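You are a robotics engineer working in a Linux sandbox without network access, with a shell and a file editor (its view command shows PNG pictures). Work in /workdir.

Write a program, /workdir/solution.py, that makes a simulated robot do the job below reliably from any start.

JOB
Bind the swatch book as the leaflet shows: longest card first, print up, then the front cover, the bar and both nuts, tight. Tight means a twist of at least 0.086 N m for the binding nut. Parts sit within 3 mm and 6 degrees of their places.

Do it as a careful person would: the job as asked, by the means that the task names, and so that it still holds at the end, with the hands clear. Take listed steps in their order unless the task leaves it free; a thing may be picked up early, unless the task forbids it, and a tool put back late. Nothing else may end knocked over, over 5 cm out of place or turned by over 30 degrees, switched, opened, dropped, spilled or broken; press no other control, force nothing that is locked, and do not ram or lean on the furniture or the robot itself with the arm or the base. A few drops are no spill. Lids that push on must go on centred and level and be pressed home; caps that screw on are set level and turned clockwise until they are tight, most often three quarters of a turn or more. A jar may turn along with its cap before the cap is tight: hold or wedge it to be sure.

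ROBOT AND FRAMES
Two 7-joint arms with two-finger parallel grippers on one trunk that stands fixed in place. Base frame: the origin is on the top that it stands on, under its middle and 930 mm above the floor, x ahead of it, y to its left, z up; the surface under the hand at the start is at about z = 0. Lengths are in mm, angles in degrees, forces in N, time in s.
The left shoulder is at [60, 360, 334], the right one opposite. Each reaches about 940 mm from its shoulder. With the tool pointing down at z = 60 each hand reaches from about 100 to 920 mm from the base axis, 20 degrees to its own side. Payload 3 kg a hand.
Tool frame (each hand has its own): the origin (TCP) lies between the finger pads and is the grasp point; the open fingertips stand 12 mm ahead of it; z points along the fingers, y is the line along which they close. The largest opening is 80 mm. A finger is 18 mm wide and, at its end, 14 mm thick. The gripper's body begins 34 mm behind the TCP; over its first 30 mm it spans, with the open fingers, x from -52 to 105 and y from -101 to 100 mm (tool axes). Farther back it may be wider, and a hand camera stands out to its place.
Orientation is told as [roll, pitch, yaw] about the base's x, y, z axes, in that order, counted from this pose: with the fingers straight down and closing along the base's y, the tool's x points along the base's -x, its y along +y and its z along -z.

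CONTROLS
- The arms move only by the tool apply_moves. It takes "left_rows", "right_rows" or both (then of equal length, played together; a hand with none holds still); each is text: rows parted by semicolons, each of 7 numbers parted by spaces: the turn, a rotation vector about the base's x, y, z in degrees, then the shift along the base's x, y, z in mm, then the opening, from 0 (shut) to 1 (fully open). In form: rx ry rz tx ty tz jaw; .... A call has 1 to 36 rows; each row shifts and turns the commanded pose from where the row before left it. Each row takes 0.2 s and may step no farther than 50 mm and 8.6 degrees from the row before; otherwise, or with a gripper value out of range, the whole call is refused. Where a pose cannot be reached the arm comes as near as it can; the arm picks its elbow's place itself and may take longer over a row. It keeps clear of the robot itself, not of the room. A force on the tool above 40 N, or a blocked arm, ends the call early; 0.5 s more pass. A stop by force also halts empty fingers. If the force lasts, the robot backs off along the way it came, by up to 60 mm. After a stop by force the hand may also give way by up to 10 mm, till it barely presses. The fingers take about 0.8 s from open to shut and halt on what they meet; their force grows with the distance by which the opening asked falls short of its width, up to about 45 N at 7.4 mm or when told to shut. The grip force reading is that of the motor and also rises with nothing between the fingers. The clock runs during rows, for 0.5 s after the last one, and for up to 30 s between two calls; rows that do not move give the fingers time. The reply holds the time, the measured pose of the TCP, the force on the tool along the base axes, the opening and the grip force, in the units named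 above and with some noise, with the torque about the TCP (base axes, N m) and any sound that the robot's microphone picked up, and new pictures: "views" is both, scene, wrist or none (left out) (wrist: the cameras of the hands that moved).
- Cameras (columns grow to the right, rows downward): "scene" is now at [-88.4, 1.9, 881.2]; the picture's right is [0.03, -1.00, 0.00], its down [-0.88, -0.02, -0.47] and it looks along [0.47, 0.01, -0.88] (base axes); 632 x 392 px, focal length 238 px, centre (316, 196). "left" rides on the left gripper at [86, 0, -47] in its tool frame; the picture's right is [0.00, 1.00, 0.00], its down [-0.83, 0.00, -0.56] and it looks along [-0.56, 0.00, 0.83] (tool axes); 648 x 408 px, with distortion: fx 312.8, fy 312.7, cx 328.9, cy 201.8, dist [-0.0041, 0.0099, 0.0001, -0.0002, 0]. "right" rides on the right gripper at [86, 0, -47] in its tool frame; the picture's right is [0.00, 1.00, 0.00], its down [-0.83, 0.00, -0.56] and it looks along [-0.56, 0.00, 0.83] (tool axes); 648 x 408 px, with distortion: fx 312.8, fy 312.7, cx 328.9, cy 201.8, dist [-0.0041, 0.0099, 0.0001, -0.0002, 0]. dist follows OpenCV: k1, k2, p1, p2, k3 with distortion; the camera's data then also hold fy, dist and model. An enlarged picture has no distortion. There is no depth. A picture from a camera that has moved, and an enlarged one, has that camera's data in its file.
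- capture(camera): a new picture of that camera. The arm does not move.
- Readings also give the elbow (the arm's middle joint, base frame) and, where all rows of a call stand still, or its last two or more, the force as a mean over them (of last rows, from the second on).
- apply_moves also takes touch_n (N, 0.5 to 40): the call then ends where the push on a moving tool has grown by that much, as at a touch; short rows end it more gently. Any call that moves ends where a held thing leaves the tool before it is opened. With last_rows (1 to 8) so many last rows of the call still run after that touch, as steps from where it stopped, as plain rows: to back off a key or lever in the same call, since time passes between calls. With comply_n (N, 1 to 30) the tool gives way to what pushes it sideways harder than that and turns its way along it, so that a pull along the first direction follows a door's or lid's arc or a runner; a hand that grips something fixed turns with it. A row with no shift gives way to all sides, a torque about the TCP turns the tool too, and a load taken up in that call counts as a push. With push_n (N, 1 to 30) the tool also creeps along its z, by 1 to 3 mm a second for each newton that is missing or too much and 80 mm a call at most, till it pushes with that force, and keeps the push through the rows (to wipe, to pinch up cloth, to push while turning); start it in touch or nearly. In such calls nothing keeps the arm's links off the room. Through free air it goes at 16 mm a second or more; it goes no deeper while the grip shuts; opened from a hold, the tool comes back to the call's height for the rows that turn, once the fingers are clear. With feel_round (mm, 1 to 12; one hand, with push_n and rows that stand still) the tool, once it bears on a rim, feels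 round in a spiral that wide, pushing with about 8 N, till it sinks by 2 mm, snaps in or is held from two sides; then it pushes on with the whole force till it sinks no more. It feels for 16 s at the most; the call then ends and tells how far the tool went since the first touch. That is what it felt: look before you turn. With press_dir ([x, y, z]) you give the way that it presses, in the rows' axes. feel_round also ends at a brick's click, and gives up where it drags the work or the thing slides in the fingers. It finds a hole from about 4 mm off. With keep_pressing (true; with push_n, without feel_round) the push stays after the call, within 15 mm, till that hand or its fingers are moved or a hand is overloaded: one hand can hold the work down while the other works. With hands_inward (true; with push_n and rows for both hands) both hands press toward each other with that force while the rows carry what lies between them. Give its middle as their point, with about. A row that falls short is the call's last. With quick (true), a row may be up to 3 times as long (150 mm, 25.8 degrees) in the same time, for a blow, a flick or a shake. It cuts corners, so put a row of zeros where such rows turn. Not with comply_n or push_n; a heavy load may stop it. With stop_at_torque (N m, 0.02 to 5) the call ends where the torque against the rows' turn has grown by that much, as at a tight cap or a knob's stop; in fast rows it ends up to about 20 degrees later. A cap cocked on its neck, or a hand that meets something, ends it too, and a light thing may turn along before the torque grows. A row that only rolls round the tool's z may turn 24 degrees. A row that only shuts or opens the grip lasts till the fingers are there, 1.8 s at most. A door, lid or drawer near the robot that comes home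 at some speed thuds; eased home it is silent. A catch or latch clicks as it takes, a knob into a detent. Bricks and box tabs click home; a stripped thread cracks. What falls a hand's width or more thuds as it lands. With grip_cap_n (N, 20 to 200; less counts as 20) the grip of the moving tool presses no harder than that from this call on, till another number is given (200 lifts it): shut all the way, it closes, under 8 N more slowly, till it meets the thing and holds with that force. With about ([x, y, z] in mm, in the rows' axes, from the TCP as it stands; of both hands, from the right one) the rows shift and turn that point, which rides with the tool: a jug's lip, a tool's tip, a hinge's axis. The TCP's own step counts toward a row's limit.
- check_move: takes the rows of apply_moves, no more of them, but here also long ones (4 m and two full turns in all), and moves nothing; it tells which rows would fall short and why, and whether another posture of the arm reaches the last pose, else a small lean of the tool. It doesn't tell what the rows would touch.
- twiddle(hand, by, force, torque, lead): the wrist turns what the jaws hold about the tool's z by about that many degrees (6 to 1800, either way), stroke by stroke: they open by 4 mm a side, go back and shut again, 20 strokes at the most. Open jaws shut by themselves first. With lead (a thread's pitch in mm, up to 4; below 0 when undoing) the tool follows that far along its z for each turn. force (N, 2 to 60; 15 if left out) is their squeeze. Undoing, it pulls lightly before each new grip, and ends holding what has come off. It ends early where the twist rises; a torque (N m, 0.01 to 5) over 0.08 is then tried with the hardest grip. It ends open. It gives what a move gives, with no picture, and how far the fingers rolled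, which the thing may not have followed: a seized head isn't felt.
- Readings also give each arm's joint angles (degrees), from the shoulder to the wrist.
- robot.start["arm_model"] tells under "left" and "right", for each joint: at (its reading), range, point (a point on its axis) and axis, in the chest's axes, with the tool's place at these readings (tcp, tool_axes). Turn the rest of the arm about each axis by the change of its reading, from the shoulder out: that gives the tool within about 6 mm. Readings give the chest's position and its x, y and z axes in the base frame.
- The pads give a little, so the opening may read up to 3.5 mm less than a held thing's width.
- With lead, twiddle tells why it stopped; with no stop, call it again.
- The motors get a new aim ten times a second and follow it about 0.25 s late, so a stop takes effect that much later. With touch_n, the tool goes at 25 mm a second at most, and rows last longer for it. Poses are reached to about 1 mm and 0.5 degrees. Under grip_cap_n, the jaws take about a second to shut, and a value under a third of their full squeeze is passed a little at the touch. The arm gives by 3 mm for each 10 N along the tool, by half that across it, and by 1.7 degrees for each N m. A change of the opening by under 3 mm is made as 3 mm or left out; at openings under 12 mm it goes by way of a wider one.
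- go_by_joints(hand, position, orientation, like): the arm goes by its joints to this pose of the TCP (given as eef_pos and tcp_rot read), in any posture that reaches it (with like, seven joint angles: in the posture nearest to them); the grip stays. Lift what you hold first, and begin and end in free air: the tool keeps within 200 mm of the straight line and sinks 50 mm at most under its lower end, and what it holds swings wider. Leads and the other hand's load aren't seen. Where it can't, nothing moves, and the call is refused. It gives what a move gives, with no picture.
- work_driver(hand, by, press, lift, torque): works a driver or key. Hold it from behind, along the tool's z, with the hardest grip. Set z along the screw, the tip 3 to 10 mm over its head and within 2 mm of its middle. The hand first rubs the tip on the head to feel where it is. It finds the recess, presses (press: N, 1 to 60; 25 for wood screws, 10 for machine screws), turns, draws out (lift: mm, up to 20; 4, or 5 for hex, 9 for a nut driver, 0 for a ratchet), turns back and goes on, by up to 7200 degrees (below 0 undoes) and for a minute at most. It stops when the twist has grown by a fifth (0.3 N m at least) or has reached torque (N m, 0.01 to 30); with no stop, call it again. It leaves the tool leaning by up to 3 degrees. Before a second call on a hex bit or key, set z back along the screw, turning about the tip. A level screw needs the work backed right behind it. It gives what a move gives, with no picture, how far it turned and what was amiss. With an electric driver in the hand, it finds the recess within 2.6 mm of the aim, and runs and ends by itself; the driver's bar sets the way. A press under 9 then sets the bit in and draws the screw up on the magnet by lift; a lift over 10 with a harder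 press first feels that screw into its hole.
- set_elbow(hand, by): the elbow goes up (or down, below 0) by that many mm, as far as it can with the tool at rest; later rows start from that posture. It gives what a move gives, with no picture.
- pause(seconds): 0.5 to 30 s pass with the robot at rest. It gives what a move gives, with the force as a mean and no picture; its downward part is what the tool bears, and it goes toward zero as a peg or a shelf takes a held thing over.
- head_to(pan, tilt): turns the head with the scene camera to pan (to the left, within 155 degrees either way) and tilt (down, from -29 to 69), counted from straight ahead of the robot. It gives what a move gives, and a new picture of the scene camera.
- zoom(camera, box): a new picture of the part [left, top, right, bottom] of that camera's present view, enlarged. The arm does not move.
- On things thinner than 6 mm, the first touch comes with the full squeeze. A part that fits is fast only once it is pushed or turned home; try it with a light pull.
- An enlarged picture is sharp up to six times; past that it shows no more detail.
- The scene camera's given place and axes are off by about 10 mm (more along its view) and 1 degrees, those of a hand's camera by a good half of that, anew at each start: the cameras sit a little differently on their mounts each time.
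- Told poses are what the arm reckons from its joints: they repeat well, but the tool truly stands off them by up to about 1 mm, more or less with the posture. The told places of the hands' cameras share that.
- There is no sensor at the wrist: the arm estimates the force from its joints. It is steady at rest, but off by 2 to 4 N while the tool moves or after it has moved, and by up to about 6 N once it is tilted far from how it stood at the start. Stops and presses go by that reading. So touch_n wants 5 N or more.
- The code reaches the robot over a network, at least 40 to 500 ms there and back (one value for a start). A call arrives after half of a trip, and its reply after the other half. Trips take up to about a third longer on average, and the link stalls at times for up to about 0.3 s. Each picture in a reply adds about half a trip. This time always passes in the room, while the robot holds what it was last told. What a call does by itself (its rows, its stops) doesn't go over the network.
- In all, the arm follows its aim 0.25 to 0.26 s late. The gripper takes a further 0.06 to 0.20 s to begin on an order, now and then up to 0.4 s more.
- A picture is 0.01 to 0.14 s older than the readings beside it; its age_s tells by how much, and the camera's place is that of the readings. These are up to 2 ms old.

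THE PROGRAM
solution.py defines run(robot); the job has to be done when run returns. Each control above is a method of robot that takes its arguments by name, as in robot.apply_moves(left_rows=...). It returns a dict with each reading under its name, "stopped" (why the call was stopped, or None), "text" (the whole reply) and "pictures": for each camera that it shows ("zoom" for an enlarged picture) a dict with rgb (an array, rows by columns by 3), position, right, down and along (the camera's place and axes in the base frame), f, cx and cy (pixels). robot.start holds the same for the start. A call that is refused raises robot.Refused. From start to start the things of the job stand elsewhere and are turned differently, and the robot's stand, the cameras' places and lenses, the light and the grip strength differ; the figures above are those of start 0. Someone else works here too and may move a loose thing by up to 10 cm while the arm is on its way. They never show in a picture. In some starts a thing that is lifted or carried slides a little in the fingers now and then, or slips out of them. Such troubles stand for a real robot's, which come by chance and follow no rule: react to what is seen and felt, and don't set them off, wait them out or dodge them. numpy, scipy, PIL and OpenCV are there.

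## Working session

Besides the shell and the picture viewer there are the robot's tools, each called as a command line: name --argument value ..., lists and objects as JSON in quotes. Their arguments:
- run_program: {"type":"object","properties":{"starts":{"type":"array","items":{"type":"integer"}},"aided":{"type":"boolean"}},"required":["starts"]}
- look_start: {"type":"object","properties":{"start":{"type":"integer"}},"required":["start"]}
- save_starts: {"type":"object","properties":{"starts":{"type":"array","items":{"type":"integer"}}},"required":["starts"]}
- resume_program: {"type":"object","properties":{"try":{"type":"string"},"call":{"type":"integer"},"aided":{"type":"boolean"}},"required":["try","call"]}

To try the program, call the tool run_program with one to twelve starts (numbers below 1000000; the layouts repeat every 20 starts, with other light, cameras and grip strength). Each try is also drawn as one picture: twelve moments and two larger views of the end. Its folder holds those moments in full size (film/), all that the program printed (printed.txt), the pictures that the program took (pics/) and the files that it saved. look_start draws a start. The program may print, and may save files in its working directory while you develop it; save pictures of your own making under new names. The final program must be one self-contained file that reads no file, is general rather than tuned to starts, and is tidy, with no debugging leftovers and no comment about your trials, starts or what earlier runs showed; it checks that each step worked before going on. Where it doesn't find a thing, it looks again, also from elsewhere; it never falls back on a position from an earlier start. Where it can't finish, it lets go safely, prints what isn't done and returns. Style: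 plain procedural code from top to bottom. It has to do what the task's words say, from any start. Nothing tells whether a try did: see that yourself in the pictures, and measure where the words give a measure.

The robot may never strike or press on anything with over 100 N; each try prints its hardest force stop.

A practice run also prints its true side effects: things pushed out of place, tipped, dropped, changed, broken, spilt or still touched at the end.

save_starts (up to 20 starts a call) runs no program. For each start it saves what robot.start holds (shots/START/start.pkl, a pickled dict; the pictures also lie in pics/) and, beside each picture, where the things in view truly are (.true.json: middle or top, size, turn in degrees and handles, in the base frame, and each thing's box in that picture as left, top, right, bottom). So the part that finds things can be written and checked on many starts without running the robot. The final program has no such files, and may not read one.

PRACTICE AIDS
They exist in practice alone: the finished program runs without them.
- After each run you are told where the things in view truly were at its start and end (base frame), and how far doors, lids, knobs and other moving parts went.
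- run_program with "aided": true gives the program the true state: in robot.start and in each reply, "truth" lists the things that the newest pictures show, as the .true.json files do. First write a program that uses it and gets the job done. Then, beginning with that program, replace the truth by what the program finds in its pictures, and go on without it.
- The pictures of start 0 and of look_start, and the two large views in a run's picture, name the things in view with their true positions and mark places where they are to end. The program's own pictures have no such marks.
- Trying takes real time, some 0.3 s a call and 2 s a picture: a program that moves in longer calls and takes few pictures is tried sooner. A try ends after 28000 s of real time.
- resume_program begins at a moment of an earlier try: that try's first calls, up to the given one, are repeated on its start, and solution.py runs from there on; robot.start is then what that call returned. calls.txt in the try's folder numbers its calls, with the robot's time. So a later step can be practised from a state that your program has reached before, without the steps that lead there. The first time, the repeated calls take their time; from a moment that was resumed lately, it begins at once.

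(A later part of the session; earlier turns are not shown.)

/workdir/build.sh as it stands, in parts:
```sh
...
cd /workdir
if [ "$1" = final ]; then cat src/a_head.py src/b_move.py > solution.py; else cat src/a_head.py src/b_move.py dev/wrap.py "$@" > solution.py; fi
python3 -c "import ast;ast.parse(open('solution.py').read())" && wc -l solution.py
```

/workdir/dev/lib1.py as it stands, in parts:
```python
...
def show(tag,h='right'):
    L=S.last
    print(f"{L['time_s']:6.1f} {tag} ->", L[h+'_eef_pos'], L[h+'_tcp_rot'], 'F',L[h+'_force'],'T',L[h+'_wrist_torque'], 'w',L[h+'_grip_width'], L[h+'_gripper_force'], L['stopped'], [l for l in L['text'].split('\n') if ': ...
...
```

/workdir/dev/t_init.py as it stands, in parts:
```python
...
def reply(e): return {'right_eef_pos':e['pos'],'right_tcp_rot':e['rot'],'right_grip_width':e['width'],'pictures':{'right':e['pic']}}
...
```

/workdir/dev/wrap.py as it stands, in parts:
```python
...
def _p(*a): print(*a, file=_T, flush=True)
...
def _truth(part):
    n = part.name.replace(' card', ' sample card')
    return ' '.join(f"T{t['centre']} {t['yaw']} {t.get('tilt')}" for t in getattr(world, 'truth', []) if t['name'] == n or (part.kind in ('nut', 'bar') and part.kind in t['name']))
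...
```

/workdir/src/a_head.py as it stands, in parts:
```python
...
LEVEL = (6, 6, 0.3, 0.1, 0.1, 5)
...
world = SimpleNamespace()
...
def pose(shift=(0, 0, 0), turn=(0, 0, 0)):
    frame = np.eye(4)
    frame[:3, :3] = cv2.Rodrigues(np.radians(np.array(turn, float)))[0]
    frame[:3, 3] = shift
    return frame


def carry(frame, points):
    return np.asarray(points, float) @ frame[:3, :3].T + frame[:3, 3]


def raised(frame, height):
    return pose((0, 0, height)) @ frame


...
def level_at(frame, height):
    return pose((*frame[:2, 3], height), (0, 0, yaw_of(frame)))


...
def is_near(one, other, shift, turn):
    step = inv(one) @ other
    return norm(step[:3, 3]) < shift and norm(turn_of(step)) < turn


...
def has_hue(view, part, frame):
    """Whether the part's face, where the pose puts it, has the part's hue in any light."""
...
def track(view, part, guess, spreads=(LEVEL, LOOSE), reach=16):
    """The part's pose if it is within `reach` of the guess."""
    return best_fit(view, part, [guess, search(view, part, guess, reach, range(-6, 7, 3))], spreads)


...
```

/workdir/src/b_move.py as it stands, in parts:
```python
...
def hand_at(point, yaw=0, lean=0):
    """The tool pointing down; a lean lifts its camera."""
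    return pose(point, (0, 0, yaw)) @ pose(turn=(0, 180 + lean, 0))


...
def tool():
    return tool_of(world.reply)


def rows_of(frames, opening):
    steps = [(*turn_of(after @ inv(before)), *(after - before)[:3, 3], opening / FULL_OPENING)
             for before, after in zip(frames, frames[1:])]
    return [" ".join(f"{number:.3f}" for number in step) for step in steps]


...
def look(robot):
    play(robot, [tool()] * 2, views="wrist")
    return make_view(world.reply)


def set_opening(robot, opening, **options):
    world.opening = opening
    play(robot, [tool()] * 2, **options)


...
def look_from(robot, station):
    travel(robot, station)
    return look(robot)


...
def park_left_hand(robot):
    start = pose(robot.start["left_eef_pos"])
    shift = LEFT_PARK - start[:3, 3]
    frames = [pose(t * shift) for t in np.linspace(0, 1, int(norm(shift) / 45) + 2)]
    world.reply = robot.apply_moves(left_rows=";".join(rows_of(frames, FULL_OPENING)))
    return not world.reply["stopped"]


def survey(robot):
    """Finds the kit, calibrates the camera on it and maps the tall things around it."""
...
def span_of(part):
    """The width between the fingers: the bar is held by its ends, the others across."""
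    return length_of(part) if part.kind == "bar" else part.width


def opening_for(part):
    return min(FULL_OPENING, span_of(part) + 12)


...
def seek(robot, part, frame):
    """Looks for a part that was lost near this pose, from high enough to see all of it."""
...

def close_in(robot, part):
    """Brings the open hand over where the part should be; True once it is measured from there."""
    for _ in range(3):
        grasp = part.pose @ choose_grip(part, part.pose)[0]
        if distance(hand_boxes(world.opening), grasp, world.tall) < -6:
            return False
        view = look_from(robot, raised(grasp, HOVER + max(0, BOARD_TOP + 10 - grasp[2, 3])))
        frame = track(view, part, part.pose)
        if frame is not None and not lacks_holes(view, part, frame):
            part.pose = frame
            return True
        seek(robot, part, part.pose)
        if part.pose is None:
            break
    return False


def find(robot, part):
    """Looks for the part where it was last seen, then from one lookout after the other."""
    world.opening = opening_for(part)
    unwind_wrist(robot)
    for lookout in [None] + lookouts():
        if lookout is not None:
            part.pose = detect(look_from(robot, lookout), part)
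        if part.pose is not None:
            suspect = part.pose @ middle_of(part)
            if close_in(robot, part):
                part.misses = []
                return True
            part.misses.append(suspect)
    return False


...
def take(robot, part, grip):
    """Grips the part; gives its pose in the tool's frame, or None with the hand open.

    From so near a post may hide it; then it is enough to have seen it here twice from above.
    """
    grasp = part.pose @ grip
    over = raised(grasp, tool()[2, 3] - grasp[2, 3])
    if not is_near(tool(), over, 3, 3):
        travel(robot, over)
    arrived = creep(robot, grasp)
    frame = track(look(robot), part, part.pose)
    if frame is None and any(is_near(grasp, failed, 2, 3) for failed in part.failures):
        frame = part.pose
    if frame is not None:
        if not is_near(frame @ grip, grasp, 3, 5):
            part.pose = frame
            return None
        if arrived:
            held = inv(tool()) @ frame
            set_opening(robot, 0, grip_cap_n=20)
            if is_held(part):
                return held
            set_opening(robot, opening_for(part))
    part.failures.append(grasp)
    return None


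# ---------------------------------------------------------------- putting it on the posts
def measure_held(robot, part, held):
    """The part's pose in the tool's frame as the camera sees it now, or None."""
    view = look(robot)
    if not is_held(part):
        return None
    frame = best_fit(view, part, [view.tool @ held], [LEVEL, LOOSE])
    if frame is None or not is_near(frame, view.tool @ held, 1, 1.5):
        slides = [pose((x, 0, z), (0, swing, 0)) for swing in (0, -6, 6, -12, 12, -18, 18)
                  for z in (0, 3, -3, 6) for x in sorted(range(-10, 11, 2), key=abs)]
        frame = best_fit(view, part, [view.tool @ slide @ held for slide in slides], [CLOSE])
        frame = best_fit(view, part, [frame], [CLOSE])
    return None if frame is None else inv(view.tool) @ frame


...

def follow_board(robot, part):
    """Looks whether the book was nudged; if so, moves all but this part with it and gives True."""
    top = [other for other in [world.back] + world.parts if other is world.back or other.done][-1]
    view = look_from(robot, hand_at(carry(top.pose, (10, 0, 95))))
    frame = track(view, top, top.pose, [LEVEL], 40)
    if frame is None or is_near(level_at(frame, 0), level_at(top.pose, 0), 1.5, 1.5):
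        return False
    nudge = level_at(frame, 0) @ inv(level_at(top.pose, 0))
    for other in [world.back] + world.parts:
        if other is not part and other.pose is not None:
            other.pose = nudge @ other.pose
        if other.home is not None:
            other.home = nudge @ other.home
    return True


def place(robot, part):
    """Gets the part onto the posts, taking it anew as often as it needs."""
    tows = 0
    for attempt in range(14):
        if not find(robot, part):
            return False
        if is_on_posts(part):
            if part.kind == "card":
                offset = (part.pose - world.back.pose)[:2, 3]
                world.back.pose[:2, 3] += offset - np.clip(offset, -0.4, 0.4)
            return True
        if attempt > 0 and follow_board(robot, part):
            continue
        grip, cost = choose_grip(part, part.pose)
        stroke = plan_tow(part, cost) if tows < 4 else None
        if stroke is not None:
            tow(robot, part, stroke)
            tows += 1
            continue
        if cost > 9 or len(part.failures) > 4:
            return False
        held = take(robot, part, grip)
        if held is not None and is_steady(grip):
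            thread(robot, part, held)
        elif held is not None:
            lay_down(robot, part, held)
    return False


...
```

```bash
cd /workdir; cp src/final_044.py solution.py; cat $(ls -d runs/* | tail -1)/trace.txt | cut -c1-200
```

```text
#1 105.4 apply_m 6  [333.3, 63.6, 150.0] [0.1, 15.0, -0.1] F [-1.3, -3.6, -0.1] w 60.3  
#2 106.2 apply_m 1 {'views': 'wrist'} [333.6, 63.5, 149.9] [0.1, 15.0, -0.2] F [-1.3, -3.7, -0.3] w 60.3  
    hunt blue card [333.7  64.6  15.1] [-3.6 -1.4 -7.3] T[334.0, 63.0, 15.0] -98.0 4 (1.1s)
START [-38.   59.2   0.1] [-3.6 -1.4 -7.5]
    choose_grip [-50.   -0.5   8.5] [ 3.6 -0.   0. ] cost 13.69 (0.1s)
#3 109.2 apply_m 6  [321.1, 65.4, 87.0] [-0.1, -1.5, -7.2] F [-1.0, -1.2, -0.3] w 60.3  
#4 110.0 apply_m 1 {'views': 'wrist'} [321.0, 65.3, 87.2] [-0.1, -1.5, -7.2] F [-1.1, -1.2, -0.4] w 60.3  
    track blue card [333.7  64.1  15. ] [-3.6 -1.2 -7.3] T[334.0, 63.0, 15.0] -98.0 4 (0.0s)
    choose_grip [-50.   -0.5   8.5] [ 3.6 -0.  -0. ] cost 13.83 (0.1s)
#5 111.9 apply_m 2  [277.1, 71.7, 89.4] [-0.1, 0.1, 0.2] F [1.7, -1.1, -0.3] w 32.2  
#6 114.9 apply_m 2 {'touch_n': 8.0} [277.2, 71.2, 29.1] [-0.1, 0.1, 0.2] F [-1.0, -0.3, 0.4] w 0.0  
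#7 118.3 apply_m 14 {'push_n': 9.0} [228.8, 69.7, 26.8] [0.2, -0.3, 0.2] F [2.6, 0.1, 9.6] w 0.0  
#8 121.4 apply_m 2 {'touch_n': 8.0} [226.2, 68.0, 87.4] [0.2, -0.3, 0.2] F [-1.2, -0.8, -1.0] w 0.0  
#9 122.1 apply_m 1 {'touch_n': 8.0} [229.5, 70.6, 90.7] [0.2, -0.3, 0.2] F [-1.7, -1.1, -0.1] w 0.0  
#10 123.7 apply_m 5  [284.8, 62.2, 150.4] [0.2, 15.5, 0.2] F [-1.8, -1.5, -1.1] w 59.9  
#11 124.5 apply_m 1 {'views': 'wrist'} [284.6, 62.1, 150.1] [0.1, 15.2, 0.1] F [-1.9, -1.5, -1.2] w 59.9  
    hunt blue card [289.   67.9  14.3] [ 0.  -0.1 -2.7] T[287.0, 67.0, 14.0] -93.0 1 (1.2s)
    tow TOWED blue card [289.   67.9  14.3] [ 0.  -0.1 -2.7] (1.3s)
    choose_grip [-104.    0.   10.] [   0.   20. -180.] cost 2.91 (0.0s)
#12 131.5 apply_m 26  [223.0, 71.0, 88.2] [-0.3, 20.2, 177.3] F [0.9, -1.4, 1.6] w 59.9  
#13 132.3 apply_m 1 {'views': 'wrist'} [223.1, 70.7, 88.5] [-0.3, 20.2, 177.3] F [0.8, -1.5, 1.5] w 59.9  
    track blue card [287.6  66.6  14.2] [-0.  -0.1 -2.5] T[287.0, 67.0, 14.0] -93.0 1 (0.1s)
#14 138.0 apply_m 25  [381.8, 6.2, 112.6] [0.0, -0.1, -0.1] F [-0.5, -2.5, 0.8] w 59.9  
#15 138.7 apply_m 1 {'views': 'wrist'} [381.8, 6.2, 112.5] [0.0, -0.1, -0.1] F [-0.6, -2.3, 0.9] w 59.9  
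    track red card [329.6   6.5  17.3] [ 0.  -0.1  0.2] T[330.0, 5.0, 17.0] -90.0 0 (0.0s)
    follow_board False [371.8   5.5  15. ] [0.  0.  0.2] (0.1s)
    choose_grip [-104.    -0.     9.4] [0. 0. 0.] cost 1.05 (0.0s)
#16 140.5 apply_m 5  [220.2, 69.6, 112.4] [-0.1, -0.1, -2.4] F [0.1, -0.4, 0.3] w 59.9  
#17 144.6 apply_m 3 {'touch_n': 8.0} [221.3, 70.4, 24.0] [0.0, 0.1, -2.3] F [0.3, -0.5, 0.7] w 59.9  
#18 145.3 apply_m 1 {'views': 'wrist'} [221.2, 70.2, 23.6] [0.0, 0.1, -2.3] F [0.1, -1.4, 0.9] w 59.9  
    track blue card None T[287.0, 67.0, 14.0] -93.0 1 (0.0s)
    choose_grip [-104.    -0.     9.4] [ -0.   0. 180.] cost 1.06 (0.0s)
#19 151.3 apply_m 26  [221.1, 70.2, 87.8] [0.2, 0.0, 177.4] F [-0.6, -0.9, -1.3] w 59.9  
#20 152.0 apply_m 1 {'views': 'wrist'} [221.6, 69.8, 87.7] [0.2, 0.0, 177.2] F [-0.6, 0.4, -0.6] w 59.9  
    track blue card [287.7  66.4  14. ] [-0.  -0.1 -2.5] T[287.0, 67.0, 14.0] -93.0 1 (0.0s)
#21 157.7 apply_m 25  [382.8, 5.8, 112.8] [-0.3, -0.1, 0.2] F [-1.4, -0.4, 0.7] w 59.9  
#22 158.5 apply_m 1 {'views': 'wrist'} [382.8, 5.8, 113.0] [-0.3, -0.2, 0.4] F [-0.9, -0.5, 0.5] w 59.9  
    track red card [329.6   6.2  17.3] [ 0.  -0.1  0.2] T[330.0, 5.0, 17.0] -90.0 0 (0.0s)
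    follow_board False [371.8   5.5  15. ] [0.  0.  0.2] (0.1s)
    choose_grip [-104.   -0.   10.] [ -0.  20. 180.] cost 3.34 (0.0s)
#23 161.1 apply_m 7  [230.5, 68.8, 89.6] [0.1, 0.0, -0.1] F [-2.0, -0.5, 0.4] w 0.0  
#24 164.1 apply_m 2 {'touch_n': 8.0} [231.0, 68.9, 28.2] [0.2, 0.1, 0.4] F [-1.0, -0.1, 0.0] w 0.0  
#25 166.9 apply_m 11 {'push_n': 9.0} [202.2, 69.2, 26.1] [0.4, -0.2, 0.3] F [3.5, -1.4, 8.1] w 0.0  
#26 170.0 apply_m 2 {'touch_n': 8.0} [200.0, 67.6, 86.0] [-0.1, 0.2, 0.3] F [-0.8, -0.5, 0.7] w 0.0  
#27 170.8 apply_m 1 {'touch_n': 8.0} [202.0, 69.7, 90.3] [0.4, -0.3, 0.3] F [-1.3, -0.3, 0.2] w 0.0  
#28 172.3 apply_m 5  [259.6, 66.3, 151.2] [0.2, 15.3, 0.1] F [-1.7, -1.7, 0.0] w 60.2  
#29 173.1 apply_m 1 {'views': 'wrist'} [259.2, 66.1, 150.9] [0.1, 15.1, 0.1] F [-1.8, -1.9, 0.0] w 60.2  
    hunt blue card [260.2  68.9  13.9] [-0.  -0.1 -2.3] T[260.0, 68.0, 13.0] -92.0 0 (1.1s)
    tow TOWED blue card [260.2  68.9  13.9] [-0.  -0.1 -2.3] (1.2s)
    choose_grip [-104.    -0.     9.7] [ 0. -0.  0.] cost 1.07 (0.0s)
#30 176.1 apply_m 5  [193.7, 71.2, 87.5] [0.1, -0.1, -2.4] F [0.4, 0.1, 0.6] w 60.2  
#31 176.9 apply_m 1 {'views': 'wrist'} [193.8, 71.3, 87.4] [0.1, -0.1, -2.4] F [0.4, 0.0, 0.6] w 60.2  
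    track blue card [260.8  68.8  13.5] [ 0.  -0.1 -2.4] T[260.0, 68.0, 13.0] -92.0 0 (0.0s)
#32 179.0 apply_m 7  [382.4, 6.1, 112.0] [-0.2, 0.2, -0.1] F [0.0, 0.6, 0.9] w 60.2  
#33 179.7 apply_m 1 {'views': 'wrist'} [381.7, 6.0, 112.1] [-0.2, -0.1, -0.1] F [-0.8, 0.7, -0.3] w 60.2  
    track red card [329.4   6.2  17.3] [ 0.  -0.2  0.2] T[330.0, 5.0, 17.0] -90.0 0 (0.0s)
    follow_board False [371.8   5.5  15. ] [0.  0.  0.2] (0.1s)
    choose_grip [-104.    0.   10.] [-0. -0. -0.] cost 1.32 (0.0s)
#34 181.6 apply_m 5  [193.0, 71.5, 112.5] [0.1, -0.2, -2.4] F [-1.1, 0.7, 0.0] w 60.2  
#35 185.7 apply_m 3 {'touch_n': 8.0} [194.6, 71.9, 23.7] [0.1, -0.1, -2.4] F [-2.4, -1.2, 0.3] w 60.2  
#36 186.5 apply_m 1 {'views': 'wrist'} [194.7, 71.8, 23.8] [0.1, -0.1, -2.4] F [-2.5, -1.2, 0.2] w 60.2  
    track blue card None T[260.0, 68.0, 13.0] -92.0 0 (0.0s)
    choose_grip [-104.    0.   10.] [  0.  -0. 180.] cost 1.33 (0.0s)
#37 192.4 apply_m 26  [194.8, 72.1, 87.0] [0.0, 0.2, 177.9] F [0.1, 1.7, 0.5] w 60.2  
#38 193.2 apply_m 1 {'views': 'wrist'} [194.6, 72.0, 87.0] [0.0, 0.2, 177.7] F [0.7, 1.0, 0.3] w 60.2  
    track blue card [260.3  67.6  13. ] [-0.  -0.1 -2.3] T[260.0, 68.0, 13.0] -92.0 0 (0.0s)
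#39 198.9 apply_m 25  [380.7, 5.6, 112.8] [-0.2, 0.1, 0.1] F [-0.8, -1.9, -1.4] w 60.2  
#40 199.7 apply_m 1 {'views': 'wrist'} [380.6, 5.7, 113.0] [-0.2, 0.1, 0.3] F [-0.8, -1.9, -1.4] w 60.2  
    track red card [329.5   6.2  17.4] [ 0.  -0.2  0.2] T[330.0, 5.0, 17.0] -90.0 0 (0.0s)
    follow_board False [371.8   5.5  15. ] [0.  0.  0.2] (0.1s)
    choose_grip [-104.   -0.   10.] [ -0.  -0. 180.] cost 1.86 (0.0s)
#41 205.0 apply_m 23  [194.4, 68.8, 112.8] [0.0, 0.2, 177.5] F [1.0, -0.2, -2.2] w 60.2  
#42 209.2 apply_m 3 {'touch_n': 8.0} [193.8, 70.3, 23.1] [0.0, 0.2, 177.3] F [0.2, 0.2, 1.7] w 60.2  
#43 209.9 apply_m 1 {'views': 'wrist'} [193.7, 70.1, 22.8] [0.0, 0.2, 177.2] F [0.6, 0.2, 1.3] w 60.2  
    track blue card [260.3  67.4  12.8] [ 0.   0.  -2.4] T[260.0, 68.0, 13.0] -92.0 0 (0.0s)
#44 212.2 apply_m 1 {'grip_cap_n': 20} [193.5, 71.6, 23.0] [0.1, -0.3, 177.4] F [-0.4, -0.9, -0.4] w 47.2  
#45 215.5 apply_m 2 {'touch_n': 8.0} [193.1, 71.5, 91.8] [0.1, -0.3, 177.4] F [-1.5, -1.0, 0.1] w 47.2  
#46 217.0 apply_m 5  [242.7, 194.9, 90.1] [-0.1, 0.5, 179.5] F [-0.9, -0.4, 0.5] w 47.2  
#47 217.8 apply_m 1 {'views': 'wrist'} [242.8, 194.5, 90.5] [-0.1, 0.6, 179.5] F [-0.8, -0.1, 0.4] w 47.2  
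    measure_held [-104.1    0.7    9.6] [  0.1  -0.2 179.1] (1.9s)
#48 222.6 apply_m 2 {'touch_n': 8.0} [242.4, 196.2, 32.4] [0.3, -0.2, 179.6] F [-2.0, 0.3, 1.1] w 47.2  
#49 223.6 apply_m 1  [242.4, 196.1, 32.4] [0.3, -0.2, 179.6] F [-2.0, 0.4, 1.2] w 60.2  
#50 229.5 apply_m 27  [309.2, 197.1, 149.7] [-0.1, 14.8, -0.7] F [0.2, -1.5, -1.0] w 60.2  
#51 230.3 apply_m 1 {'views': 'wrist'} [308.9, 197.2, 149.7] [-0.1, 14.8, -0.4] F [0.2, -1.5, -1.0] w 60.2  
    hunt blue card [308.2 197.8  21.9] [-0.  -0.   0.5] T[309.0, 196.0, 21.0] -90.0 0 (1.1s)
    lay_down LAID blue card [308.2 197.8  21.9] [-0.  -0.   0.5] (3.1s)
    choose_grip [10. -0.  4.] [0. 0. 0.] cost 0.00 (0.0s)
#52 233.1 apply_m 5  [355.1, 197.7, 90.3] [0.0, 0.1, 0.7] F [-1.1, 0.0, 0.8] w 60.2  
#53 233.8 apply_m 1 {'views': 'wrist'} [355.0, 197.4, 90.4] [0.0, 0.0, 0.7] F [-1.3, -0.3, 1.1] w 60.2  
    track blue card [308.4 197.5  21.6] [ 0.  -0.1  0.5] T[309.0, 196.0, 21.0] -90.0 0 (0.0s)
#54 235.9 apply_m 7  [381.4, 5.0, 112.7] [0.5, -0.1, 0.0] F [-1.5, 0.1, -0.4] w 60.2  
#55 236.7 apply_m 1 {'views': 'wrist'} [381.5, 5.1, 112.6] [0.2, -0.1, -0.1] F [-1.3, 0.3, -0.3] w 60.2  
    track red card [329.6   6.1  17.3] [ 0.  -0.2  0.2] T[330.0, 5.0, 17.0] -90.0 0 (0.0s)
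    follow_board False [371.8   5.5  15. ] [0.  0.  0.2] (0.1s)
    choose_grip [10.  0.  4.] [-0.  0.  0.] cost 0.00 (0.0s)
#56 239.1 apply_m 5  [355.8, 198.1, 113.0] [0.0, 0.1, 0.3] F [1.0, -2.1, -0.5] w 60.2  
#57 243.3 apply_m 3 {'touch_n': 8.0} [356.4, 197.9, 25.8] [0.0, 0.1, 0.8] F [-0.9, 0.3, 0.8] w 60.2  
#58 244.1 apply_m 1 {'views': 'wrist'} [356.3, 197.8, 25.9] [0.0, 0.1, 0.8] F [-1.0, 0.3, 0.7] w 60.2  
    track blue card [308.3 197.3  21.4] [ 0.1 -0.2  0.5] T[309.0, 196.0, 21.0] -90.0 0 (0.0s)
#59 246.0 apply_m 1 {'grip_cap_n': 20} [355.5, 197.2, 25.9] [0.0, -0.4, 0.8] F [0.9, -0.6, 0.1] w 47.5  
#60 249.0 apply_m 2 {'touch_n': 8.0} [355.6, 197.3, 85.2] [0.0, -0.4, 0.8] F [0.5, 0.1, -1.5] w 47.5  
#61 250.9 apply_m 7  [383.6, 5.4, 85.4] [-0.3, 0.4, 0.4] F [-1.1, -0.4, -0.4] w 47.5  
#62 251.7 apply_m 1 {'views': 'wrist'} [383.6, 5.7, 85.5] [-0.3, 0.4, 0.4] F [-1.1, -0.5, -0.3] w 47.5  
    measure_held [10.6 -0.7  4.1] [-0.1 -0.  -0.2] (0.1s)
#63 253.5 apply_m 1 {'touch_n': 8.0} [381.9, 4.8, 57.3] [0.1, 0.0, -0.1] F [-0.7, -1.0, -1.1] w 47.5  
#64 254.2 apply_m 1 {'views': 'wrist'} [382.3, 4.2, 57.8] [0.2, 0.0, -0.1] F [-0.9, 0.2, 0.1] w 47.5  
    measure_held [10.5 -0.7  4.2] [-0.1 -0.1 -0.2] (0.1s)
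#65 255.5 apply_m 1 {'touch_n': 8.0} [382.8, 4.6, 52.2] [0.2, 0.0, -0.1] F [-2.3, -1.1, 1.0] w 47.5 stopped in row 1 (right hand): the force on the tool changed by as much as was asked; the commanded 
#66 256.5 apply_m 1 {'touch_n': 8.0} [382.8, 4.7, 51.7] [0.1, 0.0, -0.1] F [-1.0, -0.5, -1.4] w 47.3 stopped in row 1 (right hand): the force on the tool changed by as much as was asked; the commanded
#67 275.9 apply_m 4 {'push_n': 5, 'feel_round': 2, 'press_dir': [0, 0, -1]} [383.0, 4.2, 30.1] [-0.1, -0.1, -0.2] F [2.6, 7.6, 2.0] w 47.5  ['the right tool went since the first touch: [0.2, -1.2, 0.2
#68 276.6 apply_m 1 {'views': 'wrist'} [382.8, 4.2, 30.1] [-0.1, 0.0, -0.2] F [1.9, 7.3, 2.1] w 47.5  
    measure_held [10.9 -0.8  4.1] [-0.2  0.2  0.2] (0.1s)
#69 278.1 apply_m 1  [382.6, 4.4, 30.1] [-0.2, 0.0, -0.2] F [-1.6, -0.1, -0.5] w 60.3  
    choose_grip [10.   0.   9.5] [ 0. -0. -0.] cost 0.46 (0.0s)
#70 279.6 apply_m 4  [381.5, 1.9, 92.4] [-0.5, 0.1, 0.8] F [-0.7, -0.1, 0.0] w 60.3  
#71 280.4 apply_m 1 {'views': 'wrist'} [381.3, 3.0, 92.6] [-0.5, 0.2, 0.8] F [-0.9, 0.2, -1.9] w 60.3  
    track blue card [334.9   6.   20.2] [ 0.  -0.2 -0.2] T[335.0, 5.0, 20.0] -90.0 0 (0.1s)
    place =========== blue card True book [371.8   5.5  15. ] [0.  0.  0.2] (9.8s)
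```

```bash
cd /workdir; python3 - <<'E'
b=open('src/b_move.py').read()
def sub(s,old,new):
    assert s.count(old)==1,old
    return s.replace(old,new)
i=b.index('def follow_board('); j=b.index('def place(')
b=b[:i]+b[j:]
b=sub(b,'''        if attempt > 0 and follow_board(robot, part):
            continue
''','')
b=sub(b,"    for attempt in range(14):\n","    for _ in range(14):\n")
b=sub(b,'''def close_in(robot, part):''','''def follow_board(robot):
    """Looks whether the book was nudged, and if so moves the map of the board along with it."""
    top = [world.back, *(part for part in world.parts if part.done)][-1]
    view = look_from(robot, hand_at(carry(top.pose, (10, 0, 95))))
    frame = track(view, top, top.pose, [LEVEL], 40)
    if frame is None or is_near(level_at(frame, 0), level_at(top.pose, 0), 1.5, 1.5):
        return
    nudge = level_at(frame, 0) @ inv(level_at(top.pose, 0))
    for part in [world.back] + world.parts:
        part.pose, part.home = (None if old is None else nudge @ old
                                for old in (part.pose, part.home))


def close_in(robot, part):''')
b=sub(b,'''    world.opening = opening_for(part)
    seek(robot, part, moved @ part.pose)
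''','''    world.opening = opening_for(part)
    follow_board(robot)
    seek(robot, part, moved @ part.pose)
''')
b=sub(b,'''    set_opening(robot, opening_for(part))
    seek(robot, part, tool() @ held)
''','''    set_opening(robot, opening_for(part))
    frame = tool() @ held
    follow_board(robot)
    seek(robot, part, frame)
''')
b=sub(b,'''    From so near a post may hide it; then it is enough to have seen it here twice from above.
''','''    From so near little of it may show. Then a card's colour is proof enough that it is still there;
    of other parts it is enough to have seen them here twice from above.
''')
b=sub(b,'''    frame = track(look(robot), part, part.pose)
    if frame is None and any(is_near(grasp, failed, 2, 3) for failed in part.failures):
        frame = part.pose
''','''    view = look(robot)
    frame = track(view, part, part.pose)
    seen_twice = any(is_near(grasp, failed, 2, 3) for failed in part.failures)
    if frame is None and (seen_twice or part.kind == "card" and has_hue(view, part, part.pose)):
        frame = part.pose
''')
open('src/b_move.py','w').write(b)
E
sed -i "s/^_wrap('follow_board'.*/_wrap('follow_board', lambda o, r: f'{_f(world.back.pose)}')/" dev/wrap.py
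cat > dev/drops2.py <<'E'
# practice only: lets go of cards on the way to the posts, to exercise the recovery; no tightening
_dropped = []
_thread = thread
def thread(robot, part, held):
    world.cur = part
    try: return _thread(robot, part, held)
    finally: world.cur = None
_lay = lay_down
def lay_down(robot, part, held):
    world.cur = None
    return _lay(robot, part, held)
_play = play
def play(robot, frames, **o):
    cur = getattr(world, 'cur', None)
    if cur is None or world.opening != 0 or norm((frames[-1] - frames[0])[:2, 3]) < 60 or cur.name in _dropped or not cur.drop:
        return _play(robot, frames, **o)
    _dropped.append(cur.name); rng = world.rng; wide = min(80, span_of(cur) + 8)
    aside = np.array([abs((inv(world.back.pose) @ f)[1, 3]) for f in frames])
    d = rng.uniform(12, 100) if rng.random() < 0.8 else rng.uniform(0, aside[0])
    d = min(d, aside[0] - 1); k = int(np.argmax(aside < d))
    if rng.random() < 0.6:
        t = (aside[k - 1] - d) / (aside[k - 1] - aside[k]); goal = frames[k].copy(); goal[:3, 3] = frames[k - 1][:3, 3] + t * (frames[k] - frames[k - 1])[:3, 3]
        _play(robot, frames[:k] + [goal]); _p('DROP', cur.name, f'still at {d:.0f}')
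        robot.apply_moves(right_rows=';'.join([f'0 0 0 0 0 0 {wide / 80}'] * 3))
    else:
        _p('DROP', cur.name, f'moving at {aside[k - 1]:.0f}')
        robot.apply_moves(right_rows=';'.join(rows_of(frames[:k], 0) + rows_of(frames[k - 1:], wide)))
    world.reply = robot.apply_moves(right_rows=f'0 0 0 0 0 0 {span_of(cur) * 0.6 / 80}', views='wrist')
    _p('DROPPED', _truth(cur), 'book', world.back.pose[:2, 3])
    return False
def bind(robot):
    world.rng = np.random.default_rng(int(robot.start['pictures']['right']['rgb'].sum() % 100000))
    first = int(world.rng.choice([0, 1, 1, 2, 3, 4, 5, 5, 6]))
    if not (park_left_hand(robot) and survey(robot)): return
    for k, part in enumerate(world.parts[:8]):
        if world.reply['time_s'] > 290 + 12 * first: break
        part.drop = k >= first
        part.done = place(robot, part)
        if not part.done:
            for later in world.parts[k + 1:]: later.seat = raised(later.seat, -3)
E
./build.sh dev/drops2.py; awk 'length>100' src/a_head.py src/b_move.py; python3 -m pyflakes /tmp/sol.py 2>&1 | head
```

```text
1334 solution.py
                strokes = [[hand_at(stop[:3, 3] + (0, 0, 12), yaw_of(line) + turn) for stop in stops]
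python3.13: No module named pyflakes
```

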